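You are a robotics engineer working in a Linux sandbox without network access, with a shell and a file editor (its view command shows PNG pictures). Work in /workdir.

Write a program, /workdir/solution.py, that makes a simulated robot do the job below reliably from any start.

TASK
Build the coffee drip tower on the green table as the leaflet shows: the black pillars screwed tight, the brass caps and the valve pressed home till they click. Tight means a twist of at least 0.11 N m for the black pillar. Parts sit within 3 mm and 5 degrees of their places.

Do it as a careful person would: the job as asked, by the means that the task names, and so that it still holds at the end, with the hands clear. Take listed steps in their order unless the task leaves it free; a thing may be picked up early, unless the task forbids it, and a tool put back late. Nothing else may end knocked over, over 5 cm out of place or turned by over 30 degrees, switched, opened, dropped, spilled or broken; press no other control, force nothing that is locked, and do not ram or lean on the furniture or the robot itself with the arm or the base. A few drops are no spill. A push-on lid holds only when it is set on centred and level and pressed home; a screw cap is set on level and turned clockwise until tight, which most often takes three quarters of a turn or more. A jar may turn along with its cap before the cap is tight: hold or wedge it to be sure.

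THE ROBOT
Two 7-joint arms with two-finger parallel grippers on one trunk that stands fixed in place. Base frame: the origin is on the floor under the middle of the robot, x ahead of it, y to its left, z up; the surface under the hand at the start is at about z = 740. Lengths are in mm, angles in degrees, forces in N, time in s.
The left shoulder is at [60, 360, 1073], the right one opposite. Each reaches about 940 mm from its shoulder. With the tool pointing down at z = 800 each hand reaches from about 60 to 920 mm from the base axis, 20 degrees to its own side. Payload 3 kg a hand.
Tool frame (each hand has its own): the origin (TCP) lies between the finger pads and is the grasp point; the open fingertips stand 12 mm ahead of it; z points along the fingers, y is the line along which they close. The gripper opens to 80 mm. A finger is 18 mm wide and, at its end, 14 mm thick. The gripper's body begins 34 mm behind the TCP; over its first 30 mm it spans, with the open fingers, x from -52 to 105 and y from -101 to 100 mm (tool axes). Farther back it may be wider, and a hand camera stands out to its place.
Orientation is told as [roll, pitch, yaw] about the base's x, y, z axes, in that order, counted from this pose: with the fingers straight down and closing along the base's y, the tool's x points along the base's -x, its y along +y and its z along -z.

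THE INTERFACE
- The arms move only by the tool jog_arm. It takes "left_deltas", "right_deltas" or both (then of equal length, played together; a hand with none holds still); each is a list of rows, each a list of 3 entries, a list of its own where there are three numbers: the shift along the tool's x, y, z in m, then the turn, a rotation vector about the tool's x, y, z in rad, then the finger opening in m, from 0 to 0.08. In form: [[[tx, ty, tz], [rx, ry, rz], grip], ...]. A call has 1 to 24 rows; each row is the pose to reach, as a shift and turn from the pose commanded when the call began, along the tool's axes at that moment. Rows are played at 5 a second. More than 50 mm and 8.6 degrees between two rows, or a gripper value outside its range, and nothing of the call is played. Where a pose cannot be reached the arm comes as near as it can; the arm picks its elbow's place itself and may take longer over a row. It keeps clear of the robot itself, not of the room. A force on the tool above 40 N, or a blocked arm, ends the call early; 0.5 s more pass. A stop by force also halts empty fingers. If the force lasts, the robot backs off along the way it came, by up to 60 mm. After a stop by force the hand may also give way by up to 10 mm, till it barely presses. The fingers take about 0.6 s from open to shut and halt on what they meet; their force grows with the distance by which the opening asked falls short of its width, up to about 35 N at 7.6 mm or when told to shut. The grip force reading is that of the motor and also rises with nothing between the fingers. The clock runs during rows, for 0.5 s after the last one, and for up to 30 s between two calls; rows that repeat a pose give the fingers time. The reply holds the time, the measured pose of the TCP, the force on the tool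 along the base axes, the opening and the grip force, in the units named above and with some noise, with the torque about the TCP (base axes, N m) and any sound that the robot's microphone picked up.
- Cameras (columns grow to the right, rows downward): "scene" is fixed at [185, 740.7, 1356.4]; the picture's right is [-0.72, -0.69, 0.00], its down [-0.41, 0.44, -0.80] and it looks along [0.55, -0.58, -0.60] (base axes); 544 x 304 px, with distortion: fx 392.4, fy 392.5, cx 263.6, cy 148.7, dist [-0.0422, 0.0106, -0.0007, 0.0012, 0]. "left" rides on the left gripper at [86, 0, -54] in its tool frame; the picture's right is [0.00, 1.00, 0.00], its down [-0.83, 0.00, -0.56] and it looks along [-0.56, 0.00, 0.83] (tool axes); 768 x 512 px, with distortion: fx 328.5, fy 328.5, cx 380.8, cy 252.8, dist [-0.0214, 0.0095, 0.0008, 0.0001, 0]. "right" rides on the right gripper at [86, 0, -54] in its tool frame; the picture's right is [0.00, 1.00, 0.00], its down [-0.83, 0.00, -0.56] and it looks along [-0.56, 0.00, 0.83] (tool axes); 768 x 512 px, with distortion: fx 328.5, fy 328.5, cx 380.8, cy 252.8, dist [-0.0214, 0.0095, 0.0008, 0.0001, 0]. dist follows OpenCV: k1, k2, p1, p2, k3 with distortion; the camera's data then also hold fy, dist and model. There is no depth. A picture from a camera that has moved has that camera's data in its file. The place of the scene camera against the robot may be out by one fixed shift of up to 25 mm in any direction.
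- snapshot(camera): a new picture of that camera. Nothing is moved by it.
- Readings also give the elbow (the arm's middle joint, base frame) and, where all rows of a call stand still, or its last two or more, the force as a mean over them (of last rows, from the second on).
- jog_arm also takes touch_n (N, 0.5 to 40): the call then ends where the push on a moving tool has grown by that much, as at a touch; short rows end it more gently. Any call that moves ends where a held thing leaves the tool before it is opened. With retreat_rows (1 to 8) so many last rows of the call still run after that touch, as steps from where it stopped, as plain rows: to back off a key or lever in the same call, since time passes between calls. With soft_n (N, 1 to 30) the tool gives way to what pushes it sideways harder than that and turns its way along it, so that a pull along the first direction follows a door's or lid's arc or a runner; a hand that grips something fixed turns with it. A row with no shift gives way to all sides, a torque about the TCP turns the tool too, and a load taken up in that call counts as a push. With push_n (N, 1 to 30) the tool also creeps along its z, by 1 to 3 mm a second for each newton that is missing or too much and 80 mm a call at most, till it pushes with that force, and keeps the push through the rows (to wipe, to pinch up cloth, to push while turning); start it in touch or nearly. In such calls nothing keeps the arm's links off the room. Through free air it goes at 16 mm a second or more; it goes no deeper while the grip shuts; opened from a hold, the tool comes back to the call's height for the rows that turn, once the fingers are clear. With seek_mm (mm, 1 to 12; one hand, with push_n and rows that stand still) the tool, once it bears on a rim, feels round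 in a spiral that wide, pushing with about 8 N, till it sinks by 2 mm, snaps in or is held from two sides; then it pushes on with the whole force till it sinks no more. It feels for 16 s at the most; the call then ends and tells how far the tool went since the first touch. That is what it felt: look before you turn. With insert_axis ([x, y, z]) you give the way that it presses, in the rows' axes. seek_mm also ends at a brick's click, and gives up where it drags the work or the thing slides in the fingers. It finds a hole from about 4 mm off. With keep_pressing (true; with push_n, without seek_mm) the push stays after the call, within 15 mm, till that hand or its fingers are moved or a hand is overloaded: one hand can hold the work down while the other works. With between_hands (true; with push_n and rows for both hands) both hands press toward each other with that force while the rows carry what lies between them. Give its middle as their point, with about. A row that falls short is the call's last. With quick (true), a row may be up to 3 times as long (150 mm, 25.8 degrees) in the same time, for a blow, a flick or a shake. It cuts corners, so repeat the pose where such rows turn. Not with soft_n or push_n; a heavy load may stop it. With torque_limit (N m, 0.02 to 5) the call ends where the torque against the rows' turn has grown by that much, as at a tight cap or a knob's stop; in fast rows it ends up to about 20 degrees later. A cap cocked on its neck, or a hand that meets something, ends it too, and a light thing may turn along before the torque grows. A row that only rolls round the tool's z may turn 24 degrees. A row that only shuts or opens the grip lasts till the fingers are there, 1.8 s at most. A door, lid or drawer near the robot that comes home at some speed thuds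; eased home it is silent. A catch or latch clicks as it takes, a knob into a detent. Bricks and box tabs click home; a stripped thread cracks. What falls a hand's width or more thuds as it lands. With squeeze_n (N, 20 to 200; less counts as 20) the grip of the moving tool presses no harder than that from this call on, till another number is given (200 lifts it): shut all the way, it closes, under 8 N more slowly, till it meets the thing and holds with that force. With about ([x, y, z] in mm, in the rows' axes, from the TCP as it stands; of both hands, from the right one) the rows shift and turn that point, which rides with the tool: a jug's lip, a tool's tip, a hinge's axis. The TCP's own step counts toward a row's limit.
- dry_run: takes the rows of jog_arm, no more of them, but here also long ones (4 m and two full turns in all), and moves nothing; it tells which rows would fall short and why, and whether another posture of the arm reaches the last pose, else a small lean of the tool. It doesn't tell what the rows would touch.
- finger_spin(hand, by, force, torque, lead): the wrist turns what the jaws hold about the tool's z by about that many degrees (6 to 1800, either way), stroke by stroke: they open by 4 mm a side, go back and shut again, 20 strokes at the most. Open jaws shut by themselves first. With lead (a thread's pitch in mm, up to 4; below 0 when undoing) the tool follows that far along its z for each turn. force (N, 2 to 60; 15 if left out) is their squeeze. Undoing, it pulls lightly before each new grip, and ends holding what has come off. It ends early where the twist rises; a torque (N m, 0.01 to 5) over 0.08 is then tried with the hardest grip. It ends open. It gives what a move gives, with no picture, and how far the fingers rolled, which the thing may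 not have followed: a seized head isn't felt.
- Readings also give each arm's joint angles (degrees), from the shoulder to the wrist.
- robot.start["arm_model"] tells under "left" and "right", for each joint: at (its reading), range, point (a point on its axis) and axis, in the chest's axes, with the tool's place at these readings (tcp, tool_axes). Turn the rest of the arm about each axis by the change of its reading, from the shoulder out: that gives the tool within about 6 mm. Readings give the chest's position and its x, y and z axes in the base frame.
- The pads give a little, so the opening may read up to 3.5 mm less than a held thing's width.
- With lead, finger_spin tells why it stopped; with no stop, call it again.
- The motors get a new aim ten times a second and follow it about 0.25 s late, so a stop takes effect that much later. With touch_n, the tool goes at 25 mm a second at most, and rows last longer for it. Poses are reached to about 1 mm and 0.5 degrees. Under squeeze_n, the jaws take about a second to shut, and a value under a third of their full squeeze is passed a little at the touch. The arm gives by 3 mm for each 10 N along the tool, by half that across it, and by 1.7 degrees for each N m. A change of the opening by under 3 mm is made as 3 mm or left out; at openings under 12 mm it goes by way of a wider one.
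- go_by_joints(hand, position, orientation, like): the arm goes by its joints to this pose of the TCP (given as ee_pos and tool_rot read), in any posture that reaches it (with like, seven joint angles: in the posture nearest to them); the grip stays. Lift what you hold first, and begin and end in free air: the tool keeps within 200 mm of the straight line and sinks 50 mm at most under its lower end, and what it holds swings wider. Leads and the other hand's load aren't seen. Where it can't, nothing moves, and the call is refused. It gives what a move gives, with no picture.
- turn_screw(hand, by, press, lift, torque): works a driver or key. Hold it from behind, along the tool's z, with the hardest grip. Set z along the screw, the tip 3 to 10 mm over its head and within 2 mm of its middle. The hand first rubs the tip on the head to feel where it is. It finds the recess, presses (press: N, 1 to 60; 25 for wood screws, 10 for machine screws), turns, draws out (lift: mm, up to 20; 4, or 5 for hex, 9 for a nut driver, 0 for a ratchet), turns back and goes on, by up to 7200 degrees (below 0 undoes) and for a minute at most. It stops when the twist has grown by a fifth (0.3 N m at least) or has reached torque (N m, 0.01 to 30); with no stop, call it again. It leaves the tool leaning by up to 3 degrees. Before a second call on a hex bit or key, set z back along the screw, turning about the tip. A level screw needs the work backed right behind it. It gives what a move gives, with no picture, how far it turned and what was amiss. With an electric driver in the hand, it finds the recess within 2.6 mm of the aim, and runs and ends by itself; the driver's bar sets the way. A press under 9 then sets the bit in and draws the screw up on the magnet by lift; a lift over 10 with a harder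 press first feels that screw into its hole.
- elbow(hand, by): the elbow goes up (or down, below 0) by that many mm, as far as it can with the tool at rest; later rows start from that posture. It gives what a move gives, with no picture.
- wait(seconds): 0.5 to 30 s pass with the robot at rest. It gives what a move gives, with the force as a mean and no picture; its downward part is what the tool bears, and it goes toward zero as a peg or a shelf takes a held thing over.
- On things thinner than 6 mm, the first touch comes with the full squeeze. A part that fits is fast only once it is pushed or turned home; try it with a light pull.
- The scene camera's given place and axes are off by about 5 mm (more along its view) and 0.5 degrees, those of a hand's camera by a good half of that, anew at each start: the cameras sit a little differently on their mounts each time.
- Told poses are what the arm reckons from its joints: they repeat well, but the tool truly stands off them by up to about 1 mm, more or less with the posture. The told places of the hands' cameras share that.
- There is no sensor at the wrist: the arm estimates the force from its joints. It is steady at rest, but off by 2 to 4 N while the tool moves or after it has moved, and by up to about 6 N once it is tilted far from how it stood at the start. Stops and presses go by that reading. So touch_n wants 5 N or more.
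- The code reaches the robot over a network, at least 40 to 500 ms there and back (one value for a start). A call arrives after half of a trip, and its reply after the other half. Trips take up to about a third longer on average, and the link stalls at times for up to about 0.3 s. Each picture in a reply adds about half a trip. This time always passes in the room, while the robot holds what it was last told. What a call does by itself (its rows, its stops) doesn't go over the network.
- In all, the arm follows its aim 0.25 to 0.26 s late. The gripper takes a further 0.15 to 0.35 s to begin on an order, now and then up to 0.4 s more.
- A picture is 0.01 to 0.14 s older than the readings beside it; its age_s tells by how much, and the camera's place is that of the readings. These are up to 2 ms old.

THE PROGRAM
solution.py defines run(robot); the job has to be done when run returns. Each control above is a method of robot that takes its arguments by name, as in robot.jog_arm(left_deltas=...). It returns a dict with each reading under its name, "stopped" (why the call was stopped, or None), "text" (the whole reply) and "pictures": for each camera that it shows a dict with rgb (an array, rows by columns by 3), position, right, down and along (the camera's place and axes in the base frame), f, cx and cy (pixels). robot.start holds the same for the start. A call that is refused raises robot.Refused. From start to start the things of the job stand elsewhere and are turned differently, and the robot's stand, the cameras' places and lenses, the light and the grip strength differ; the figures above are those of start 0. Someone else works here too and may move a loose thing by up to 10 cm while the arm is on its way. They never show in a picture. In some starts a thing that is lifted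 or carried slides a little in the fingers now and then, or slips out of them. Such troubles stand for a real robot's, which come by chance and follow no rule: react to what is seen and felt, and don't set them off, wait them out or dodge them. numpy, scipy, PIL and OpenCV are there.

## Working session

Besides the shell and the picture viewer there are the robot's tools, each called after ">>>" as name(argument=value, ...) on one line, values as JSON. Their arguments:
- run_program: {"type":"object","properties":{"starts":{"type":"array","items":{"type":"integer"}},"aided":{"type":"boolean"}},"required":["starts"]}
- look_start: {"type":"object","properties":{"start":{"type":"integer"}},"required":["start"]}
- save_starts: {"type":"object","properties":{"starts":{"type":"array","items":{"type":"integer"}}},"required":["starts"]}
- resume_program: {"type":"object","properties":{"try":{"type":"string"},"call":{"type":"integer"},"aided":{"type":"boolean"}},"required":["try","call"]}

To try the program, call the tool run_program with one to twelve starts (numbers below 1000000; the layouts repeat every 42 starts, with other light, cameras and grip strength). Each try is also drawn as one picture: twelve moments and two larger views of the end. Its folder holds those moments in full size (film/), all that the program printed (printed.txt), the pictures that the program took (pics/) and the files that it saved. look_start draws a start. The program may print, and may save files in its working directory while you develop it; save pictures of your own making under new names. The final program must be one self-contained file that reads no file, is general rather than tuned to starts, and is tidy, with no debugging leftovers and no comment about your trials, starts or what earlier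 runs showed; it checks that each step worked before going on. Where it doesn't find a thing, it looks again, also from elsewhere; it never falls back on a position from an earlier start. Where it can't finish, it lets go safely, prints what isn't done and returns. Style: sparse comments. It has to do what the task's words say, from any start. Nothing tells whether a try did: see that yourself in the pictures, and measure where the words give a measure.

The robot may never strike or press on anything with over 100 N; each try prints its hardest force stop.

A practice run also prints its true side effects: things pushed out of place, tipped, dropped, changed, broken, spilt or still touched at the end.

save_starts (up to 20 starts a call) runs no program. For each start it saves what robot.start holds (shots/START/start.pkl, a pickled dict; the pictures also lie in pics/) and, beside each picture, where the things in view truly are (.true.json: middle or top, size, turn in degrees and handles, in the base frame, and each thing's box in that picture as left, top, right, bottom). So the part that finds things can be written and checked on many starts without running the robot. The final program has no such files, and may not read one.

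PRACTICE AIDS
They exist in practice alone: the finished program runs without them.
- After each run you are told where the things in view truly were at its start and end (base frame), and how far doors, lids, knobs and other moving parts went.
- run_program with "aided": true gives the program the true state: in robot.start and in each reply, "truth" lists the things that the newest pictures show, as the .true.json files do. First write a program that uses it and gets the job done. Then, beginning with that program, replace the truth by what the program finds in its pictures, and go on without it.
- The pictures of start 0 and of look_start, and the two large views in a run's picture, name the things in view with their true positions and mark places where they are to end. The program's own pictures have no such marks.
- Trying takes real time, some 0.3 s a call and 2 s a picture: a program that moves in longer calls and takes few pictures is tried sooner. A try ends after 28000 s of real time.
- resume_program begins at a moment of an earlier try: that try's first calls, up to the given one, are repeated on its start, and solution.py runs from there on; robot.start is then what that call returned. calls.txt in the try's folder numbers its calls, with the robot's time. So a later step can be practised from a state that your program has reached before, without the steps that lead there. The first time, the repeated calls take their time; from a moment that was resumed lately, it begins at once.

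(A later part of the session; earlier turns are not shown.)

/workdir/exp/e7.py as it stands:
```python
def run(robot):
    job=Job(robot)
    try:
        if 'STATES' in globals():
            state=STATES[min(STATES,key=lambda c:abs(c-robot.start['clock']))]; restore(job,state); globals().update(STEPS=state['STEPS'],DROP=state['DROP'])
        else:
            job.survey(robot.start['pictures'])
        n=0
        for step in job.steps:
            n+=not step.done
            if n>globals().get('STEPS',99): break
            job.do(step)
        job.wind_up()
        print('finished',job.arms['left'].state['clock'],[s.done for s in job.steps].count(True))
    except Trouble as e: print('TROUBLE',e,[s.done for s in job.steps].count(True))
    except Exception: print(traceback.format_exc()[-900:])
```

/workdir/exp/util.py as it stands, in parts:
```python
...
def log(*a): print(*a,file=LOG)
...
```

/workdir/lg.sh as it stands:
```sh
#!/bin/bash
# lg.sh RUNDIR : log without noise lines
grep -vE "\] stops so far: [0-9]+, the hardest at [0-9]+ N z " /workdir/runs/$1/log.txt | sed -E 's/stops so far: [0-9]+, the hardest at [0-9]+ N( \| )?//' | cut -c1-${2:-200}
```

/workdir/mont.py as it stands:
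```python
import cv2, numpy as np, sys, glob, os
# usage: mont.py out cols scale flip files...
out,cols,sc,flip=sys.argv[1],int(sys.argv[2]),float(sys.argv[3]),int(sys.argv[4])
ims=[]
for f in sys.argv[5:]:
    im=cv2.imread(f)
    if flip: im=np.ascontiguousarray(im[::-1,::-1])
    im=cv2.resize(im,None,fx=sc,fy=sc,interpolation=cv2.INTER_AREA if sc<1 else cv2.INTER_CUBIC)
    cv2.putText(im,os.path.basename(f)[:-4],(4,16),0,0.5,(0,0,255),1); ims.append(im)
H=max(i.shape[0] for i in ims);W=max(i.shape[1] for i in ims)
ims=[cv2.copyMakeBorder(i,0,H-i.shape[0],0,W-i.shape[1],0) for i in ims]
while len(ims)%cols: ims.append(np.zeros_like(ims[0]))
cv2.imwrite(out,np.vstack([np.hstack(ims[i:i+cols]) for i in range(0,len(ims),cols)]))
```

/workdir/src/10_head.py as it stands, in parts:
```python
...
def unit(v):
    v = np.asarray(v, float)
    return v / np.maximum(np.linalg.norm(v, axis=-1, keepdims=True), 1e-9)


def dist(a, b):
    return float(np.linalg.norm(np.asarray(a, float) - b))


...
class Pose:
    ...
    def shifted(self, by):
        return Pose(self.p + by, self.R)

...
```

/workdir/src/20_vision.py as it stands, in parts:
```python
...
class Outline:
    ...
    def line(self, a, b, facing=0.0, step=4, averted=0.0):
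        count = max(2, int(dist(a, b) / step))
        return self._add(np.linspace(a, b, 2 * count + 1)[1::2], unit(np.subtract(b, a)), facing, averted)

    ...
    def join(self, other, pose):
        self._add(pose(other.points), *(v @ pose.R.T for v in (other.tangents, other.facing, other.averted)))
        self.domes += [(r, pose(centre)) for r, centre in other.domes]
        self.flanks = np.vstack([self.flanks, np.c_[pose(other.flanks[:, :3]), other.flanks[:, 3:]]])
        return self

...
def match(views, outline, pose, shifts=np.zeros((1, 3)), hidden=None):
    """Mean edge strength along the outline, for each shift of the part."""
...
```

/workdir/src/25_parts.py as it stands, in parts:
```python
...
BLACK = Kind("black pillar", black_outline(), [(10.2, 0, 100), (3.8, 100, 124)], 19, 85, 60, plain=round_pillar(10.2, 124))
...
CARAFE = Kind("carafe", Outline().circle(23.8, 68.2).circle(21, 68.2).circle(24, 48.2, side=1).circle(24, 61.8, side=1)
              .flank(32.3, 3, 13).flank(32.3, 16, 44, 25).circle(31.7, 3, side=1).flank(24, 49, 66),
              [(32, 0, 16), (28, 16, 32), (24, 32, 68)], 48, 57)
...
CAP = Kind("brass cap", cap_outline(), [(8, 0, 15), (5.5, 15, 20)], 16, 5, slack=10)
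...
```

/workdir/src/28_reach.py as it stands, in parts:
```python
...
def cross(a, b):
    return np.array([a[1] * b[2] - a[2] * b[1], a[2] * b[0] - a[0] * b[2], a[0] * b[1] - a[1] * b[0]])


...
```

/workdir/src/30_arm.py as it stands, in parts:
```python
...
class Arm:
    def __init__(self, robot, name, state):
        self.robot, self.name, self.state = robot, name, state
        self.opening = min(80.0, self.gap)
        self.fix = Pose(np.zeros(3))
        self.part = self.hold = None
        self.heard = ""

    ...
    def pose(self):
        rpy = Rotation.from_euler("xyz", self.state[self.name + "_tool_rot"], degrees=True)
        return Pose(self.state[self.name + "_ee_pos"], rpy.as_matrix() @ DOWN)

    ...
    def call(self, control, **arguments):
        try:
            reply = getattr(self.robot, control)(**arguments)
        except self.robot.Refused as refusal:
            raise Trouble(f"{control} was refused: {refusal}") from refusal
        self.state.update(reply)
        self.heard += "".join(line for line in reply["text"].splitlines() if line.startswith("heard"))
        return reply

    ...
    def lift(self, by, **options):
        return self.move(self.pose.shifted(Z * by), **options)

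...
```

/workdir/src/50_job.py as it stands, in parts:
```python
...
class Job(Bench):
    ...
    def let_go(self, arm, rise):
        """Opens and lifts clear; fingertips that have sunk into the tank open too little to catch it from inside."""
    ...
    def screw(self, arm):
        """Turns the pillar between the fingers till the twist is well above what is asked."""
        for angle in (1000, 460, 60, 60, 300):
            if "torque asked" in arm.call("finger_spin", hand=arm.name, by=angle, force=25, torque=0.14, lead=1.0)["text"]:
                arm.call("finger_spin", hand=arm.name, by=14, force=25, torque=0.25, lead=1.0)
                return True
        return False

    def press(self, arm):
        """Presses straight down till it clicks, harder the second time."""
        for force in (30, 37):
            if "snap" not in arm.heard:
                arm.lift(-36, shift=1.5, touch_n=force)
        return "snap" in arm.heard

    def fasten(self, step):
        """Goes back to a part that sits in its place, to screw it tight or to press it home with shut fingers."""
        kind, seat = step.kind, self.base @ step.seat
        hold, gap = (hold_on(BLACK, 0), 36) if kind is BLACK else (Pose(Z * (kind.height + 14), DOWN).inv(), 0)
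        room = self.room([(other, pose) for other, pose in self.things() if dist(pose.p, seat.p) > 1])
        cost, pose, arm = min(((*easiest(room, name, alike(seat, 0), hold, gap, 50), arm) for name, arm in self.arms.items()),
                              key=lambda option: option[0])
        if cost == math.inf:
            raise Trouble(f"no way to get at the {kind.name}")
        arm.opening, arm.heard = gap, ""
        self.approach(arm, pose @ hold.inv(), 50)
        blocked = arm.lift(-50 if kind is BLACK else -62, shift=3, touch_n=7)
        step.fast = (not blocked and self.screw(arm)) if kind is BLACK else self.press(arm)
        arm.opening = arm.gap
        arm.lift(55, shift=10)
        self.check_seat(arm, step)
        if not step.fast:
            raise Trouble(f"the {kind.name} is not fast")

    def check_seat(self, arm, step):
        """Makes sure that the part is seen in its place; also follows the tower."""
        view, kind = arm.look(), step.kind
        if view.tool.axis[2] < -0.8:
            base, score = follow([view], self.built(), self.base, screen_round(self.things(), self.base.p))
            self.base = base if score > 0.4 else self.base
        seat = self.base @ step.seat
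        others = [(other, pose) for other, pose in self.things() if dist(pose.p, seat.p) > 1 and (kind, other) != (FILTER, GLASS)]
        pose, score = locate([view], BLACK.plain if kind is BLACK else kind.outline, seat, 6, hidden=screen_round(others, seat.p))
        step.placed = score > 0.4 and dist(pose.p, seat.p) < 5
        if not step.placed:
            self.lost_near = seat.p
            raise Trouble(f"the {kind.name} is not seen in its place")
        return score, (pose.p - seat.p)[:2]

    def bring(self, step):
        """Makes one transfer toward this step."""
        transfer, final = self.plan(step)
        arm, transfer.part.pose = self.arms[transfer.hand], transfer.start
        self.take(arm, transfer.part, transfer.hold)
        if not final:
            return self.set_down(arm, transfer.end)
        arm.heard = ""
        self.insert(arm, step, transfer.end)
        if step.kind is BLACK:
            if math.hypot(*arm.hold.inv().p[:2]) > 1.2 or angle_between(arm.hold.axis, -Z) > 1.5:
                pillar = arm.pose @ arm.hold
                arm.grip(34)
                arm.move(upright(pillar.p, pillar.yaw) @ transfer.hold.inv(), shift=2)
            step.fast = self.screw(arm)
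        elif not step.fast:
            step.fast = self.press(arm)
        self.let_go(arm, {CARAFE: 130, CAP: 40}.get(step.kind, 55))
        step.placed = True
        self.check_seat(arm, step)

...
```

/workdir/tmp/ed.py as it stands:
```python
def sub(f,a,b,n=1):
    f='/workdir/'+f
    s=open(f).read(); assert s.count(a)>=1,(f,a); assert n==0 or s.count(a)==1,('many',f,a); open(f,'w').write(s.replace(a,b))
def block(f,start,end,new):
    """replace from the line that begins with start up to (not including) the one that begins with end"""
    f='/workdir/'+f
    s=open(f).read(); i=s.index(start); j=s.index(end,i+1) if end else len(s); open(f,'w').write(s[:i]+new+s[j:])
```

```bash
cd /workdir; cat > tmp/p1.py <<'EOF'
exec(open('/workdir/tmp/ed.py').read())
block('src/50_job.py','    def press(self, arm):','    def fasten(','''    def press(self, arm, forces):
        """Presses straight down with one force after the other till it clicks."""
        for force in forces:
            if not arm.clicked:
                arm.lift(-36, shift=1.5, touch_n=force)

''')
sub('src/50_job.py','''        step.fast = (not blocked and self.screw(arm)) if kind is BLACK else self.press(arm)
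        arm.opening = arm.gap
        arm.lift(55, shift=10)
''','''        if kind is BLACK:
            step.fast = not blocked and self.screw(arm)
        else:
            self.press(arm, (28, 35))
        arm.opening = arm.gap
        arm.lift(55, shift=10)
        step.fast |= arm.clicked and kind is not BLACK
''')
sub('src/50_job.py','''            step.fast = self.press(arm)
        self.let_go(arm, {CARAFE: 130, CAP: 40}.get(step.kind, 55))
        step.placed = True
''','''            self.press(arm, (30,) if step.kind is CAP else (28, 35))
        self.let_go(arm, {CARAFE: 130, CAP: 40}.get(step.kind, 55))
        step.placed, step.fast = True, step.fast or arm.clicked and step.kind is not BLACK
''')
sub('src/50_job.py','arm.opening, arm.heard = gap, ""','arm.opening, arm.clicked = gap, False')
sub('src/50_job.py','arm.heard = ""','arm.clicked = False')
sub('src/30_arm.py','self.heard = ""','self.clicked = False')
sub('src/30_arm.py','''self.heard += "".join(line for line in reply["text"].splitlines() if line.startswith("heard"))''','''self.clicked |= any(line.startswith("heard") and "snap" in line for line in reply["text"].splitlines())''')
sub('src/50_job.py','''score > 0.4 and dist(pose.p, seat.p) < 5''','''score > 0.4 and np.linalg.norm(np.cross(pose.p - seat.p, unit(seat.p - view.cam.p))) < 4''')
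EOF
python3 tmp/p1.py
cat > sumr.py <<'EOF'
import sys,re,glob
for d in sorted(glob.glob(f'/workdir/runs/{sys.argv[1]}_start*')):
    L=open(d+'/log.txt').read().split('\n'); cur=''; notes=[]; tries=0; staged=0
    for l in L:
        if l.startswith('PLAN'):
            w=l.split(); cur=w[2] if w[2]!='pillar' else w[1]; tries=0; c=float(re.search(r'cost (\S+)',l)[1]); staged+='stage' in l
            if c>30: notes.append(f'{cur} cost {c:.0f}')
        elif l.startswith('FASTEN'): notes.append(l)
        elif m:=re.match(r'  likeness (\S+)',l):
            if float(m[1])<0.45: notes.append(f'{cur} like {m[1]} {l[-4:]}')
        elif m:=re.match(r'  hold (\[.*?\]) (\[.*?\]) score (\S+)',l):
            a,b=([abs(float(x)) for x in g.strip('[]').split()] for g in m.groups()[:2])
            if float(m[3])<0.45 or max(a)>2.8 or max(b)>4: notes.append(f'{cur} hold {max(a)}mm {max(b)}deg s{m[3]} {l[-4:]}')
        elif m:=re.match(r'  tower .* score (\S+) (\S+)',l):
            tries+=1
            if float(m[1])<0.45: notes.append(f'{cur} tower {m[1]} {l[-4:]}')
        elif m:=re.match(r'  inserted: short (\S+)',l):
            if tries>1: notes.append(f'{cur} tries {tries}')
        elif m:=re.match(r'  seat (\S+)',l):
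            if float(m[1])<0.5: notes.append(f'{cur} seat {m[1]} {l[-4:]}')
        elif l.startswith('!!'): notes.append('!!'+l[11:])
        elif 'passed its limit' in l: notes.append(f'{cur} OVERLOAD')
        elif 'thud' in l: notes.append('thud')
    print(d.split('/')[-1],'staged',staged,'|',' | '.join(notes))
EOF
python3 sumr.py 029; ./lg.sh 029_start14 | head -30
```

```text
029_start10 staged 6 | cap tower 0.39 d066 | cap OVERLOAD | cap seat 0.00 d067 | !!the brass cap is not seen in its place | FASTEN brass cap | !!the brass cap is not fast | FASTEN brass cap | cap OVERLOAD | !!the brass cap is not fast
029_start14 staged 5 | !!the drip spreader slipped out | !!the black pillar slipped out | !!the brass cap slipped out | cap OVERLOAD | FASTEN brass cap | !!the brass cap is not fast | FASTEN brass cap | !!the brass cap is not fast | cap seat 0.00 d066 | !!the brass cap is not seen in its place
029_start24 staged 5 | black tries 2 | filter hold 3.2mm 0.3deg s0.57 d030 | filter tries 2 | beech tries 2 | beech tries 3 | cap tries 3 | tank tries 4
029_start30 staged 8 | glass like 0.00 d023 | !!the grounds glass is not where it was | !!the beech pillar slipped out | filter cost 30 | cap OVERLOAD
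  stock 14 True [('walnut ring', [663.0, 286.0, 745.0], 0, 0.83), ('walnut ring', [836.0, 322.0, 745.0], 0, 0.81), ('black pillar', [730.0, -96.0, 814.0], 0, 0.75), ('black pillar', [730.0, -41.0, 814
== checkpoint 00 clock 44.7 wall 77
PLAN drip spreader left cost 14.1 pick [872.5 116.3 748.2] -180/-20 stage [ 460.  -101.3  740. ] -45/-20 5.2s
  likeness 0.68 [872.3 116.9 748.2] T[873.0, 118.0, 748.0] tilt 0 d001
    [jog_arm left 96s] stopped in row 1 (left hand): the held thing left the tool; the commanded pose is now the measured one z 815.3 F [0.9 0.2 0. ] gap 0.0
!! TROUBLE the drip spreader slipped out
SEEK [870.7 116.8 815.3]
  refresh 3 base [-0.   0.6] 0.0 forgot []
  stock 3 True [('drip spreader', [872.0, 116.0, 748.0], 0, 0.79, 'T[872.0, 117.0, 748.0] tilt 0')]
PLAN drip spreader left cost 14.0 pick [871.7 116.1 748.2] -180/-20 stage [ 460.  -100.7  740. ] -60/-20 5.2s
  likeness 0.67 [871.8 116.1 748.2] T[872.0, 117.0, 748.0] tilt 0 d002
  took: moved [ 0.1 -0.   0. ] gap 54.7 hold [ 0.9  0.  -1.4] [0. 0. 0.]
  hold [-0.8  0.5 -0.4] [-0.   0.1  0. ] score 0.69 gap 54.7 [ 460.2 -101.1  799.1] tilt 0.2 T[460.0, -100.0, 799.0] tilt 0 d003
    [jog_arm left 140s] touch z 754.4 F [0.7 1.  1. ] gap 54.7
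== checkpoint 01 clock 143.6 wall 152
PLAN black pillar left cost 4.2 pick [729.7 -41.2 813.6] -62/-0 put -15/-0 1.1s
  likeness 0.85 [730.9 -40.5 813.6] T[730.0, -40.0, 814.0] tilt 0 d004
  took: moved [1.3 0.7 0. ] gap 18.6 hold [-0.1  0.   1. ] [0. 0. 0.]
  hold [0.6 0.5 0.1] [ 0.8 -0.1  0. ] score 0.84 gap 18.6 [787.5 108.5 871. ] tilt 0.9 T[788.0, 109.0, 871.0] tilt 1 d005
  tower [730.1 109. ] -0.0 guides [-0. -0.] 0.0 score 0.88 0.88 d006
    [jog_arm left 164s] touch z 864.9 F [ 1.5  1.3 -0.1] gap 18.6
  inserted: short 3.9
    [finger_spin left 226s] fingers rolled: 1000.0 | strokes: 7 z 864.0 F [ 1.1 -1.2  0.4] gap 30.8
    [finger_spin left 264s] fingers rolled: 414.0 | strokes: 5 | stopped: the twist at the wrist rose to the torque asked for z 863.4 F [ 2.5  0.  -0.8] gap 29.6
    [finger_spin left 278s] fingers rolled: 1.0 | strokes: 2 | stopped: the twist at the wrist rose to the torque asked for z 863.4 F [ 0.7  1.2 -1. ] gap 29.6
  seat 0.81 [ 0.  -0.2] base [733.5 113.4] -7.6 T[791.0, 107.0, 825.0] tilt 0 d007
== checkpoint 02 clock 280.8 wall 259
PLAN black pillar right cost 4.6 pick [ 729.7 -151.2  813.6] 61/-0 stage [460.   53.4 740. ] 45/-0 1.5s
  likeness 0.85 [ 730.2 -150.7  813.6] T[730.0, -150.0, 814.0] tilt 0 d008
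  took: moved [0.5 0.5 0. ] gap 18.6 hold [-0.3  0.  -0.5] [0. 0. 0.]
```

```bash
cd /workdir; ./lg.sh 029_start24 175 | grep -E "^PLAN.*put|^  hold|^  tower|touch|inserted|seat" | grep -v "stage" | awk '/^PLAN/{if(n>1)printf "%s",b; b="";n=0} /^  tower/{n++} {b=b $0 "\n"} END{if(n>1)printf "%s",b}'
```

```text
PLAN black pillar right cost 3.3 pick [ 684.4 -209.9  813.6] 63/-0 put 9/-0 0.2s
  hold [-1.7 -0.3  0.5] [ 0.4  0.9 -0.2] score 0.84 gap 18.7 [656.8 116.8 869.3] tilt 1.1 T[656.0, 117.0, 871.0] tilt 1 d008
  tower [681.4  63.8] -5.8 guides [-0.   0.1] -0.0 score 0.84 0.84 d009
    [jog_arm right 295s] touch z 871.6 F [0.  1.5 1. ] gap 18.7
  hold [-0.1 -0.   0.2] [-0.   0.1  0. ] score 0.84 gap 18.7 [656.8 117.6 870. ] tilt 0.3 T[655.0, 118.0, 871.0] tilt 1 d010
  tower [681.8  63.3] -5.8 guides [-0.  0.] 0.0 score 0.85 0.86 d011
    [jog_arm right 304s] touch z 863.7 F [-0.4  0.9  2.3] gap 18.7
  inserted: short 3.3
  seat 0.76 [0.1 0.7] base [677.6  65.6] -9.8 T[658.0, 120.0, 825.0] tilt 0 d012
PLAN stem filter right cost 5.9 pick [542.2  -3.3 766. ] 15/-0 put 32/-0 0.3s
  hold [-3.2 -0.2  1.6] [ 0.3  0.  -0. ] score 0.57 gap 11.0 [678.8  66.6 985.7] tilt 0.2 T[676.0, 65.0, 988.0] tilt 0 d030
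  tower [676.3  64.1] -12.8 guides [-0.4  0.4] 0.0 score 0.60 0.56 d031
    [jog_arm right 728s] touch z 934.7 F [-0.5  2.   1.9] gap 11.0
  hold [ 0.7 -0.  -0.7] [-0.1  0.5 -0. ] score 0.59 gap 11.0 [673.5  65.5 965.1] tilt 0.6 T[672.0, 65.0, 967.0] tilt 0 d032
  tower [676.6  64. ] -12.8 guides [-0.4  0.3] 0.0 score 0.58 0.56 d033
    [jog_arm right 741s] touch z 917.2 F [-0.6  1.9 -0.1] gap 11.4
  inserted: short -1.0
  seat 0.63 [-1.3  0.6] base [676.6  64.3] -12.9 T[675.0, 65.0, 886.0] tilt 0 d034
  hold [-1.5 -0.3  0.3] [0.3 0.7 0. ] score 0.79 gap 20.0 [401.6 306.4 847.2] tilt 0.7 T[401.0, 305.0, 848.0] tilt 0 d036
    [jog_arm right 772s] touch z 836.3 F [-0.5  2.3  1.2] gap 20.0
  hold [-1.4 -0.3  0.3] [0.5 1.  0. ] score 0.78 gap 19.8 [431.  125.8 848.3] tilt 1.0 T[430.0, 125.0, 849.0] tilt 0 d038
    [jog_arm right 805s] touch z 835.3 F [-1.   1.5  1.3] gap 19.8
PLAN beech pillar right cost 1.9 pick [400.  304.3 799.1] 60/6 put 17/6 1.8s
  hold [-0.9 -0.3 -0.2] [ 0.7  0.5 -0. ] score 0.79 gap 20.0 [660.1 121.  980.8] tilt 1.1 T[659.0, 121.0, 981.0] tilt 1 d048
  tower [676.3  64.6] -13.1 guides [ 0.2 -0.1] -0.0 score 0.69 0.70 d049
    [jog_arm right 921s] touch z 984.0 F [-0.3  1.5  1.6] gap 20.0
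  hold [-0.1  0.   0.2] [-0.1  0.1  0. ] score 0.79 gap 20.0 [659.5 120.6 980.5] tilt 0.2 T[659.0, 120.0, 981.0] tilt 1 d050
  tower [676.5  64.6] -13.1 guides [ 0.2 -0.1] -0.0 score 0.69 0.71 d051
    [jog_arm right 932s] touch z 970.3 F [-0.4  1.2  1.7] gap 20.0
  inserted: short 0.4
  seat 0.76 [0.8 0. ] base [676.6  64.3] -13.2 T[661.0, 120.0, 933.0] tilt 0 d052
PLAN beech pillar right cost 1.5 pick [ 758.8 -103.1  811.1] 15/-0 put 32/-0 1.0s
  hold [ 0.1 -0.4 -1.4] [0.7 0.2 0. ] score 0.76 gap 20.0 [636.3  22.2 981.5] tilt 1.0 T[637.0, 23.0, 981.0] tilt 1 d054
  tower [676.6  64.6] -13.2 guides [ 0.1 -0.3] 0.0 score 0.66 0.62 d055
    [jog_arm right 961s] touch z 982.5 F [-0.7  2.2  0.6] gap 20.0
  hold [ 0.2  0.  -0.1] [-0.   0.1  0. ] score 0.77 gap 20.0 [636.4  22.5 980.9] tilt 0.3 T[637.0, 23.0, 980.0] tilt 0 d056
  tower [677.   64.6] -13.1 guides [-0.  -0.3] 0.0 score 0.67 0.63 d057
    [jog_arm right 969s] touch z 982.3 F [-0.2  1.1  1.1] gap 20.0
  hold [0.2 0.1 0. ] [-0.   0.1  0. ] score 0.77 gap 20.0 [637.9  23.3 980.6] tilt 0.1 T[639.0, 24.0, 980.0] tilt 0 d058
  tower [677.1  64.4] -13.1 guides [ 0.1 -0.4] 0.0 score 0.66 0.61 d059
    [jog_arm right 980s] touch z 968.5 F [0.8 1.4 1.8] gap 19.8
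  inserted: short 1.8
  seat 0.76 [ 0.2 -0.3] base [677.2  64.3] -13.0 T[638.0, 22.0, 933.0] tilt 0 d060
PLAN brass cap right cost 13.0 pick [ 634.1 -326.1  748. ] -104/-40 put 107/61 0.2s
  hold [-0.2 -0.3 -0.2] [ 0.1 -0.6 -0.1] score 0.82 gap 14.7 [ 734.    51.5 1019.3] tilt 1.0 T[574.0, -92.0, 748.0] tilt 100 d066
  tower [676.8  64.4] -13.1 guides [0.3 0.7] 0.1 score 0.55 0.66 d067
    [jog_arm right 1060s] touch z 1007.3 F [-3.1  2.8  1.2] gap 14.7
  hold [ 0.  -0.1  0. ] [ 0.  -0.3 -0. ] score 0.82 gap 14.7 [ 733.5   52.6 1018.2] tilt 0.3 T[574.0, -92.0, 748.0] tilt 100 d068
  tower [676.8  64.4] -13.1 guides [0.5 0.6] 0.1 score 0.55 0.70 d069
    [jog_arm right 1066s] touch z 1007.3 F [-2.3  2.5  1.1] gap 14.7
  hold [-0.  0.  0.] [-0.   0.   0.1] score 0.84 gap 14.7 [ 733.5   53.1 1018.2] tilt 0.5 T[574.0, -92.0, 748.0] tilt 100 d070
  tower [676.8  64.4] -13.1 guides [0.3 0.5] 0.1 score 0.53 0.64 d071
    [jog_arm right 1074s] touch z 1000.3 F [-2.8  1.8  1.3] gap 14.7
  inserted: short 2.2
    [jog_arm right 1078s] heard: snap | touch z 996.4 F [-2.5  1.3  2.2] gap 15.0
  seat 0.78 [1.2 0. ] base [676.8  64.4] -13.1 T[574.0, -92.0, 748.0] tilt 100 d072
    [jog_arm right 1112s] touch z 754.1 F [0.1 2.8 2. ] gap 15.2
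PLAN drip tank left cost 1.5 pick [754.  386.8 779. ] 0/-0 put -13/-0 1.2s
  hold [-0.1  0.3  0.3] [ 0.2 -0.4 -0. ] score 0.69 gap 53.9 [ 676.1   64.5 1057. ] tilt 0.6 T[676.0, 65.0, 1057.0] tilt 1 d084
  tower [677.4  63.9] -13.1 guides [-0.5 -0.1] 0.0 score 0.70 0.75 d085
    [jog_arm left 1267s] touch z 1051.1 F [ 2.2  0.1 -3.4] gap 53.9
  hold [-0.   0.1  0.1] [ 0.1 -0.   0. ] score 0.69 gap 53.9 [ 675.8   63.9 1057.7] tilt 0.3 T[676.0, 64.0, 1058.0] tilt 0 d086
  tower [677.2  63.8] -13.1 guides [-0.5 -0.1] 0.0 score 0.70 0.75 d087
    [jog_arm left 1277s] touch z 1051.9 F [ 1.2  0.5 -2.3] gap 53.9
  hold [-0.1 -0.   0.1] [ 0.1 -0.1 -0. ] score 0.68 gap 53.9 [ 677.7   62.9 1056.6] tilt 0.2 T[678.0, 63.0, 1057.0] tilt 0 d088
  tower [677.4  63.9] -13.1 guides [-0.5 -0.2] 0.0 score 0.69 0.75 d089
    [jog_arm left 1286s] touch z 1051.9 F [ 2.   1.  -2.7] gap 53.9
  hold [0.  0.  0.1] [-0.  0. -0.] score 0.69 gap 53.9 [ 675.4   63.9 1056.9] tilt 0.3 T[676.0, 64.0, 1057.0] tilt 1 d090
  tower [677.3  64. ] -13.1 guides [-0.4 -0.2] 0.0 score 0.69 0.75 d091
    [jog_arm left 1298s] touch z 1038.1 F [ 0.2  0.5 -2.3] gap 53.9
  inserted: short 0.2
  seat 0.71 [-0.1 -0.1] base [676.8  63.7] -13.1 T[677.0, 63.0, 1004.0] tilt 0 d092
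```

```bash
cd /workdir; cat > tmp/p1.py <<'EOF'
exec(open('/workdir/tmp/ed.py').read())
sub('src/50_job.py','''            touched = arm.move(goal.shifted(Z * (step.entry + 4)), shift=5, touch_n=8) or \\
                arm.move(goal.shifted(Z * -10), shift=1.3, touch_n=6)
''','''            touched = arm.move(goal.shifted(Z * (step.entry + 5)), shift=5, touch_n=8) or \\
                arm.move(goal.shifted(Z * (step.entry + 3)), goal.shifted(Z * -10), shift=1.3, touch_n=6)
''')
open('/workdir/exp/hooks.py','a').write('''
_move=Arm.move
def move(self,*st,**k):
    if len(st)==2 and k.get('shift')==1.3 and self.part:
        e=lambda:((self.pose@self.hold).p-(st[0]@self.hold).p)[:2]
        e0=e(); r=_move(self,*st,**k); log('  aim',e0,e(),'up %.1f'%(self.pose.p[2]-st[1].p[2]-10)); return r
    return _move(self,*st,**k)
Arm.move=move
''')
EOF
python3 tmp/p1.py; ./mk.sh exp/util.py exp/hooks.py exp/e7.py
```

```text
(no output)
```

>>> run_program(starts=[0,1,2,3,4,5,6,7], aided=true)

```text
start 0: the program ran to its end; ended at 1133 s after 388 calls; force stops 0; side effects: none; picture: runs/030_start0/film.png
truly, at the start (base frame, mm): beech pillar middle [695.0, -19.0, 811.0], turned -94.0 degrees; beech pillar middle [691.0, -74.0, 811.0], turned -94.0 degrees; beech pillar middle [688.0, -128.0, 811.0], turned -94.0 degrees; walnut ring middle [494.0, 274.0, 745.0], turned 28.0 degrees; walnut ring middle [801.0, 288.0, 745.0], turned -92.0 degrees; amber carafe middle [637.0, 487.0, 774.0], turned -18.0 degrees; grounds glass middle [631.0, 380.0, 774.0], turned 113.0 degrees; blue drip tank middle [738.0, 415.0, 779.0], turned 90.0 degrees; stem filter middle [796.0, 178.0, 766.0], turned -166.0 degrees; drip spreader middle [790.0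, -100.0, 748.0], turned -30.0 degrees; tank cover middle [535.0, 118.0, 748.0], turned -176.0 degrees; black pillar middle [625.0, -14.0, 814.0], turned -94.0 degrees; brass cap middle [768.0, -244.0, 748.0], turned 59.0 degrees; black pillar middle [622.0, -69.0, 814.0], turned -94.0 degrees; brass cap middle [683.0, -278.0, 748.0], turned 47.0 degrees; black pillar middle [618.0, -124.0, 814.0], turned -94.0 degrees
truly, at the end (base frame, mm): 
finished 1133.2 19

start 1: the program ran to its end; ended at 1449 s after 468 calls; force stops 0; side effects: none; picture: runs/030_start1/film.png
truly, at the start (base frame, mm): beech pillar middle [773.0, -77.0, 811.0], turned -91.0 degrees; beech pillar middle [772.0, -132.0, 811.0], turned -91.0 degrees; beech pillar middle [770.0, -187.0, 811.0], turned -91.0 degrees; walnut ring middle [480.0, 176.0, 745.0], turned 91.0 degrees; walnut ring middle [711.0, 264.0, 745.0], turned -133.0 degrees; amber carafe middle [495.0, 373.0, 774.0], turned 86.0 degrees; grounds glass middle [734.0, 417.0, 774.0], turned -82.0 degrees; blue drip tank middle [865.0, 381.0, 779.0], turned -3.0 degrees; stem filter middle [895.0, -149.0, 766.0], turned 73.0 degrees; drip spreader middle [847.0, -52.0, 748.0], turned -79.0 degrees; tank cover middle [846.0, 111.0, 748.0], turned 32.0 degrees; black pillar middle [703.0, -75.0, 814.0], turned -91.0 degrees; brass cap middle [654.0, -111.0, 760.0], turned -160.0 degrees; black pillar middle [702.0, -130.0, 814.0], turned -91.0 degrees; brass cap middle [558.0, -91.0, 748.0], turned 167.0 degrees; black pillar middle [700.0, -185.0, 814.0], turned -91.0 degrees
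truly, at the end (base frame, mm): beech pillar middle [656.0, 116.0, 932.0], turned -145.0 degrees; beech pillar middle [737.0, 56.0, 932.0], turned -85.0 degrees; beech pillar middle [645.0, 16.0, 932.0], turned -100.0 degrees; walnut ring middle [673.0, 76.0, 868.0], turned 24.0 degrees; walnut ring middle [670.0, 50.0, 978.0], turned 143.0 degrees; amber carafe middle [680.0, 62.0, 797.0], turned 125.0 degrees; grounds glass middle [680.0, 64.0, 889.0], turned -89.0 degrees; blue drip tank middle [678.0, 62.0, 1004.0], turned -55.0 degrees; drip spreader middle [681.0, 64.0, 924.0], turned -68.0 degrees; tank cover middle [677.0, 61.0, 1044.0], turned 10.0 degrees; black pillar middle [737.0, 56.0, 825.0], turned -64.0 degrees; brass cap middle [737.0, 56.0, 993.0], turned -56.0 degrees; black pillar middle [645.0, 16.0, 825.0], turned -52.0 degrees; brass cap middle [656.0, 116.0, 993.0], turned 54.0 degrees; black pillar middle [656.0, 116.0, 825.0], turned -141.0 degrees; brass cap middle [645.0, 16.0, 993.0], turned -52.0 degrees
Setback: the brass cap is not where it was.
finished 1448.6 19

start 2: the program ran to its end; ended at 1227 s after 417 calls; force stops 0; side effects: none; picture: runs/030_start2/film.png
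truly, at the start (base frame, mm): beech pillar middle [722.0, -51.0, 811.0], turned -82.0 degrees; beech pillar middle [729.0, -106.0, 811.0], turned -82.0 degrees; beech pillar middle [736.0, -160.0, 811.0], turned -82.0 degrees; walnut ring middle [572.0, 284.0, 745.0], turned -173.0 degrees; walnut ring middle [437.0, 119.0, 745.0], turned 168.0 degrees; amber carafe middle [593.0, 423.0, 774.0], turned 94.0 degrees; grounds glass middle [423.0, 409.0, 774.0], turned -56.0 degrees; blue drip tank middle [408.0, 263.0, 779.0], turned -7.0 degrees; stem filter middle [689.0, 270.0, 766.0], turned 42.0 degrees; drip spreader middle [773.0, 155.0, 748.0], turned -141.0 degrees; tank cover middle [827.0, 17.0, 748.0], turned 173.0 degrees; black pillar middle [652.0, -61.0, 814.0], turned -82.0 degrees; brass cap middle [545.0, -154.0, 748.0], turned 126.0 degrees; black pillar middle [660.0, -115.0, 814.0], turned -82.0 degrees; brass cap middle [490.0, -141.0, 748.0], turned -126.0 degrees; black pillar middle [667.0, -170.0, 814.0], turned -82.0 degrees
truly, at the end (base frame, mm): beech pillar middle [590.0, 69.0, 932.0], turned -65.0 degrees; beech pillar middle [612.0, 167.0, 932.0], turned -127.0 degrees; walnut ring middle [619.0, 101.0, 978.0], turned 137.0 degrees; walnut ring middle [619.0, 101.0, 868.0], turned 138.0 degrees; amber carafe middle [629.0, 113.0, 797.0], turned -53.0 degrees; grounds glass middle [630.0, 114.0, 889.0], turned -98.0 degrees; blue drip tank middle [630.0, 112.0, 1004.0], turned -34.0 degrees; stem filter middle [629.0, 113.0, 885.0], turned 13.0 degrees; drip spreader middle [630.0, 114.0, 924.0], turned -152.0 degrees; tank cover middle [631.0, 112.0, 1044.0], turned -170.0 degrees; black pillar middle [685.0, 100.0, 825.0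], turned -54.0 degrees; brass cap middle [590.0, 69.0, 993.0], turned -112.0 degrees; black pillar middle [589.0, 69.0, 825.0], turned -57.0 degrees; brass cap middle [612.0, 167.0, 993.0], turned 62.0 degrees; black pillar middle [611.0, 167.0, 825.0], turned -145.0 degrees; drip valve middle [630.0, 112.0, 1014.0], turned -50.0 degrees
Setback: the stem filter is not where it was.
finished 1226.9 19

start 3: the program ran to its end; ended at 1275 s after 459 calls; force stops 0; side effects: none; picture: runs/030_start3/film.png
truly, at the start (base frame, mm): beech pillar middle [679.0, -214.0, 811.0], turned -92.0 degrees; beech pillar middle [677.0, -269.0, 811.0], turned -92.0 degrees; beech pillar middle [675.0, -323.0, 811.0], turned -92.0 degrees; walnut ring middle [382.0, 170.0, 745.0], turned 100.0 degrees; walnut ring middle [709.0, 170.0, 745.0], turned -87.0 degrees; amber carafe middle [540.0, 285.0, 774.0], turned -81.0 degrees; grounds glass middle [630.0, 320.0, 774.0], turned 0.0 degrees; blue drip tank middle [708.0, 296.0, 779.0], turned -86.0 degrees; stem filter middle [359.0, -204.0, 766.0], turned 170.0 degrees; drip spreader middle [812.0, -102.0, 748.0], turned -25.0 degrees; tank cover middle [584.0, 124.0, 748.0], turned 44.0 degrees; black pillar middle [609.0, -211.0, 814.0], turned -92.0 degrees; brass cap middle [614.0, -426.0, 748.0], turned 69.0 degrees; black pillar middle [607.0, -266.0, 814.0], turned -92.0 degrees; brass cap middle [794.0, -185.0, 748.0], turned -175.0 degrees; black pillar middle [605.0, -321.0, 814.0], turned -92.0 degrees
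truly, at the end (base frame, mm): beech pillar middle [635.0, -58.0, 932.0], turned -136.0 degrees; beech pillar middle [562.0, 12.0, 932.0], turned -151.0 degrees; beech pillar middle [538.0, -86.0, 932.0], turned -44.0 degrees; walnut ring middle [575.0, -30.0, 868.0], turned 16.0 degrees; walnut ring middle [592.0, -48.0, 978.0], turned -103.0 degrees; amber carafe middle [578.0, -43.0, 797.0], turned -91.0 degrees; grounds glass middle [579.0, -44.0, 889.0], turned 5.0 degrees; blue drip tank middle [579.0, -44.0, 1004.0], turned -130.0 degrees; stem filter middle [578.0, -44.0, 885.0], turned -174.0 degrees; drip spreader middle [579.0, -44.0, 924.0], turned -24.0 degrees; tank cover middle [578.0, -45.0, 1044.0], turned -30.0 degrees; black pillar middle [634.0, -58.0, 825.0], turned -12.0 degrees; brass cap middle [538.0, -86.0, 993.0], turned -44.0 degrees; black pillar middle [562.0, 12.0, 825.0], turned -146.0 degrees; brass cap middle [635.0, -58.0, 993.0], turned 49.0 degrees; black pillar middle [538.0, -86.0, 825.0], turned -58.0 degrees
Setback: the brass cap is not where it was.
Setback: the grounds glass slipped out.
finished 1275.3 19

start 4: the program ran to its end; ended at 1103 s after 380 calls; force stops 0; side effects: none; picture: runs/030_start4/film.png
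truly, at the start (base frame, mm): beech pillar middle [621.0, -132.0, 811.0], turned -95.0 degrees; beech pillar middle [616.0, -186.0, 811.0], turned -95.0 degrees; beech pillar middle [612.0, -241.0, 811.0], turned -95.0 degrees; walnut ring middle [613.0, 200.0, 745.0], turned -85.0 degrees; walnut ring middle [755.0, 193.0, 745.0], turned -97.0 degrees; amber carafe middle [506.0, 387.0, 774.0], turned 102.0 degrees; grounds glass middle [648.0, 363.0, 774.0], turned -151.0 degrees; blue drip tank middle [767.0, 323.0, 779.0], turned 94.0 degrees; stem filter middle [850.0, -80.0, 766.0], turned 3.0 degrees; drip spreader middle [784.0, -304.0, 748.0], turned -72.0 degrees; tank cover middle [492.0, 195.0, 748.0], turned 73.0 degrees; black pillar middle [551.0, -126.0, 814.0], turned -95.0 degrees; brass cap middle [630.0, -383.0, 748.0], turned -5.0 degrees; black pillar middle [546.0, -181.0, 814.0], turned -95.0 degrees; brass cap middle [748.0, -191.0, 748.0], turned -156.0 degrees; black pillar middle [542.0, -236.0, 814.0], turned -95.0 degrees
truly, at the end (base frame, mm): 
finished 1102.8 19

start 5: the program ran to its end; ended at 1870 s after 779 calls; force stops 0; side effects: none; picture: runs/030_start5/film.png
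truly, at the start (base frame, mm): beech pillar middle [721.0, -68.0, 811.0], turned -81.0 degrees; beech pillar middle [729.0, -122.0, 811.0], turned -81.0 degrees; beech pillar middle [738.0, -177.0, 811.0], turned -81.0 degrees; walnut ring middle [643.0, 325.0, 745.0], turned -92.0 degrees; walnut ring middle [791.0, 290.0, 745.0], turned -87.0 degrees; amber carafe middle [505.0, 336.0, 774.0], turned 117.0 degrees; grounds glass middle [711.0, 490.0, 774.0], turned 31.0 degrees; blue drip tank middle [815.0, 429.0, 779.0], turned 125.0 degrees; stem filter middle [833.0, 40.0, 766.0], turned 86.0 degrees; drip spreader middle [883.0, -91.0, 748.0], turned -145.0 degrees; tank cover middle [817.0, 166.0, 748.0], turned -80.0 degrees; black pillar middle [652.0, -78.0, 814.0], turned -81.0 degrees; brass cap middle [524.0, -60.0, 748.0], turned 74.0 degrees; black pillar middle [660.0, -133.0, 814.0], turned -81.0 degrees; brass cap middle [694.0, -133.0, 760.0], turned 96.0 degrees; black pillar middle [668.0, -187.0, 814.0], turned -81.0 degrees
truly, at the end (base frame, mm): 
Setback: the stem filter slipped out.
Setback: the tower is not where it was.
Setback: the brass cap slipped out.
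Setback: the tower is not where it was.
Setback: the tower is not where it was.
Setback: the tower is not where it was.
Setback: the tower is not where it was.
Setback: the tower is not where it was.
Setback: the tower is not where it was.
Setback: the drip tank slipped out.
finished 1869.7 18

start 6: the program ran to its end; ended at 1165 s after 407 calls; force stops 0; side effects: none; picture: runs/030_start6/film.png
truly, at the start (base frame, mm): beech pillar middle [646.0, 24.0, 811.0], turned -92.0 degrees; beech pillar middle [644.0, -31.0, 811.0], turned -92.0 degrees; beech pillar middle [641.0, -86.0, 811.0], turned -92.0 degrees; walnut ring middle [385.0, 229.0, 745.0], turned 170.0 degrees; walnut ring middle [724.0, 337.0, 745.0], turned -112.0 degrees; amber carafe middle [438.0, 478.0, 774.0], turned -109.0 degrees; grounds glass middle [751.0, 474.0, 774.0], turned -169.0 degrees; blue drip tank middle [542.0, 289.0, 779.0], turned 86.0 degrees; stem filter middle [866.0, 42.0, 766.0], turned 152.0 degrees; drip spreader middle [801.0, 166.0, 748.0], turned -91.0 degrees; tank cover middle [731.0, -35.0, 748.0], turned 172.0 degrees; black pillar middle [576.0, 27.0, 814.0], turned -92.0 degrees; brass cap middle [428.0, 51.0, 748.0], turned 91.0 degrees; black pillar middle [574.0, -28.0, 814.0], turned -92.0 degrees; brass cap middle [574.0, -185.0, 748.0], turned 37.0 degrees; black pillar middle [572.0, -83.0, 814.0], turned -92.0 degrees
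truly, at the end (base frame, mm): beech pillar middle [544.0, 119.0, 932.0], turned -131.0 degrees; beech pillar middle [558.0, 219.0, 932.0], turned -57.0 degrees; beech pillar middle [637.0, 155.0, 932.0], turned -101.0 degrees; walnut ring middle [570.0, 152.0, 978.0], turned 141.0 degrees; walnut ring middle [595.0, 162.0, 868.0], turned -99.0 degrees; amber carafe middle [579.0, 164.0, 797.0], turned -73.0 degrees; grounds glass middle [581.0, 164.0, 889.0], turned -175.0 degrees; blue drip tank middle [579.0, 164.0, 1004.0], turned 12.0 degrees; stem filter middle [581.0, 163.0, 885.0], turned 87.0 degrees; drip spreader middle [580.0, 164.0, 924.0], turned -144.0 degrees; tank cover middle [579.0, 164.0, 1044.0], turned -151.0 degrees; black pillar middle [637.0, 155.0, 825.0], turned -52.0 degrees; brass cap middle [558.0, 219.0, 993.0], turned 23.0 degrees; black pillar middle [543.0, 119.0, 825.0], turned -38.0 degrees; brass cap middle [544.0, 119.0, 993.0], turned -53.0 degrees; black pillar middle [558.0, 218.0, 825.0], turned -142.0 degrees
finished 1164.7 19

start 7: the program ran to its end; ended at 1160 s after 439 calls; force stops 0; side effects: none; picture: runs/030_start7/film.png
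truly, at the start (base frame, mm): beech pillar middle [679.0, -116.0, 811.0], turned -83.0 degrees; beech pillar middle [687.0, -170.0, 811.0], turned -83.0 degrees; beech pillar middle [694.0, -225.0, 811.0], turned -83.0 degrees; walnut ring middle [545.0, 224.0, 745.0], turned -60.0 degrees; walnut ring middle [705.0, 193.0, 745.0], turned -97.0 degrees; amber carafe middle [583.0, 367.0, 774.0], turned 117.0 degrees; grounds glass middle [352.0, 7.0, 774.0], turned 122.0 degrees; blue drip tank middle [690.0, 320.0, 779.0], turned 43.0 degrees; stem filter middle [864.0, -159.0, 766.0], turned -25.0 degrees; drip spreader middle [843.0, -30.0, 748.0], turned -90.0 degrees; tank cover middle [742.0, -19.0, 748.0], turned 152.0 degrees; black pillar middle [610.0, -125.0, 814.0], turned -83.0 degrees; brass cap middle [469.0, -275.0, 748.0], turned -139.0 degrees; black pillar middle [617.0, -179.0, 814.0], turned -83.0 degrees; brass cap middle [782.0, -144.0, 748.0], turned 160.0 degrees; black pillar middle [624.0, -234.0, 814.0], turned -83.0 degrees
truly, at the end (base frame, mm): 
Setback: the grounds glass is not where it was.
Setback: the fingers missed the stem filter.
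finished 1160.0 19
```

```bash
cd /workdir; python3 sumr.py 030; grep -h "^  aim" runs/030_start*/log.txt | python3 -c "
import sys,re,numpy as np
A=np.array([[float(x) for x in re.findall(r'-?\d+\.\d*',l)] for l in sys.stdin]); print(len(A),'rms before',np.sqrt((A[:,:2]**2).sum(1).mean()),'after',np.sqrt((A[:,2:4]**2).sum(1).mean()), 'blocked',A[A[:,4]>6.5].round(1).tolist())"
```

```text
030_start0 staged 2 | FASTEN brass cap
030_start1 staged 7 | cap like 0.00 d003 | !!the brass cap is not where it was | ring hold 3.7mm 4.9deg s0.78 d022 | cap tries 2 | FASTEN brass cap
030_start2 staged 3 | glass like 0.43 d025 | filter like 0.00 d029 | !!the stem filter is not where it was | beech tries 3 | cap tries 2
030_start3 staged 5 | black tries 2 | cap like 0.00 d015 | !!the brass cap is not where it was | right like 0.38 d016 | !!the grounds glass slipped out | glass like 0.44 d025 | glass hold 0.0mm 0.0deg s0.30 d026 | beech tries 3 | cap tries 2
030_start4 staged 2 | 
030_start5 staged 14 | cap cost 47 | thud | !!the stem filter slipped out | filter hold 1.1mm 7.3deg s0.75 d036 | beech tries 3 | cap tower 0.23 d078 | !!the tower is not where it was | thud | !!the brass cap slipped out | cap tower 0.20 d083 | !!the tower is not where it was | cap tower 0.24 d086 | !!the tower is not where it was | cap tower 0.26 d089 | !!the tower is not where it was | cap tower 0.22 d092 | !!the tower is not where it was | cap tower 0.27 d095 | !!the tower is not where it was | cap tower 0.23 d098 | !!the tower is not where it was | cap tower 0.33 d101 | FASTEN brass cap | !!the drip tank slipped out | tank like 0.44 d110 | tank hold 7.9mm 0.1deg s0.63 d114
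030_start6 staged 3 | cap tower 0.44 d057 | cap tries 2 | FASTEN brass cap
030_start7 staged 3 | glass like 0.28 d023 | !!the grounds glass is not where it was | glass like 0.43 d024 | glass tries 4 | !!the fingers missed the stem filter | beech tries 2 | ring hold 2.8mm 4.5deg s0.76 d060 | cap seat 0.49 d066 | cap tower 0.40 d069 | tank tries 4
162 rms before 0.6618809709857857 after 0.6821353545853701 blocked [[0.7, -0.5, -0.6, 0.2, 9.0], [-0.8, -0.6, 0.4, -0.5, 14.3], [0.4, -0.5, 0.3, 0.9, 14.3], [0.3, -0.4, 0.6, 0.4, 9.0], [1.2, -0.7, -0.1, 0.3, 13.0], [-0.2, -0.4, 0.7, 0.9, 14.4], [0.0, -0.2, 0.7, -0.1, 14.9], [0.2, 0.7, -0.1, -0.6, 8.7], [-0.6, -0.0, 0.2, -0.1, 14.6], [0.1, 0.1, 0.6, -0.2, 14.8], [-0.8, -0.3, 0.4, -0.0, 10.4], [0.6, 0.1, -0.4, 0.8, 14.7], [0.5, -0.5, -0.4, -0.0, 14.0], [0.0, 0.0, 0.6, 0.1, 14.7], [0.2, -0.4, -0.1, 0.8, 14.9], [-0.2, -0.2, -0.1, -0.4, 13.2], [0.2, -0.4, 1.2, 0.7, 13.8], [0.5, 0.8, 0.0, -0.6, 14.0]]
```

```bash
cd /workdir; ./lg.sh 030_start5 190 | grep -n -B9 -A3 -m2 "tower is not"
```

```text
214-  likeness 0.86 [524.1 -59.7 748. ] T[524.0, -60.0, 748.0] tilt 101 d075
215-  took: moved [-0.6  0.3  0. ] gap 14.9 hold [ 0.  -0.   0.8] [0. 0. 0.]
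216-    [jog_arm right 1155s] touch z 755.3 F [-0.2  0.8  0.1] gap 14.9
217-== checkpoint 23 clock 1158.3 wall 1242
218-PLAN brass cap left cost 10.7 pick [430.  230.1 748. ] 0/-34 put -117/67 0.3s
219-  likeness 0.79 [431.1 230.4 748. ] T[431.0, 232.0, 748.0] tilt 100 d076
220-  took: moved [1.2 0.7 0. ] gap 14.7 hold [-0.6  0.   0.3] [0. 0. 0.]
221-  hold [ 0.3 -0.4 -0.1] [ 0.1 -2.4 -0.1] score 0.80 gap 14.7 [ 657.9  165.8 1018.5] tilt 2.5 T[658.0, 166.0, 1018.0] tilt 2 d077
222-  tower [675.9 110.1] -12.2 guides [ 0. -0.] 0.0 score 0.23 0.29 d078
223:!! TROUBLE the tower is not where it was
224-    [jog_arm left 1191s] touch z 756.6 F [-1.6  1.7 -3. ] gap 14.7
225-SEEK [675.9 110.1 740. ]
226-  refresh 3 base [-0.   0.2] -0.0 forgot []
--
238-  likeness 0.84 [799.8 252.6 748. ] T[799.0, 253.0, 748.0] tilt 100 d080
239-  took: moved [-1.1  0.   0. ] gap 14.9 hold [ 0.7  0.  -0.1] [0. 0. 0.]
240-    [jog_arm left 1278s] touch z 754.2 F [-2.5  0.4 -1.6] gap 14.9
241-== checkpoint 24 clock 1281.2 wall 1354
242-PLAN brass cap left cost 11.7 pick [430.   -9.6 748. ] 60/-34 put -117/67 0.4s
243-  likeness 0.79 [430.8 -11.4 748. ] T[430.0, -10.0, 748.0] tilt 100 d081
244-  took: moved [ 0.6 -1.8  0. ] gap 14.7 hold [ 0.7 -0.   0. ] [0. 0. 0.]
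245-  hold [-0.3 -0.5 -0.2] [ 0.1 -0.4 -0.3] score 0.82 gap 14.7 [ 657.7  165.8 1020.5] tilt 0.7 T[658.0, 166.0, 1019.0] tilt 2 d082
246-  tower [676.7 110.4] -12.2 guides [0. 0.] 0.0 score 0.20 0.25 d083
247:!! TROUBLE the tower is not where it was
248-    [jog_arm left 1317s] touch z 755.6 F [-1.4  0.2 -0.8] gap 14.7
249-SEEK [676.7 110.4 740. ]
250-  refresh 3 base [-0.8 -0.1] -0.1 forgot []
```

```bash
cd /workdir; python3 mont.py tmp/m.png 2 1 0 runs/030_start5/d078*.jpg runs/030_start5/d101*.jpg runs/030_start7/d069*.jpg runs/030_start6/d057*.jpg
```

```text
(no output)
```

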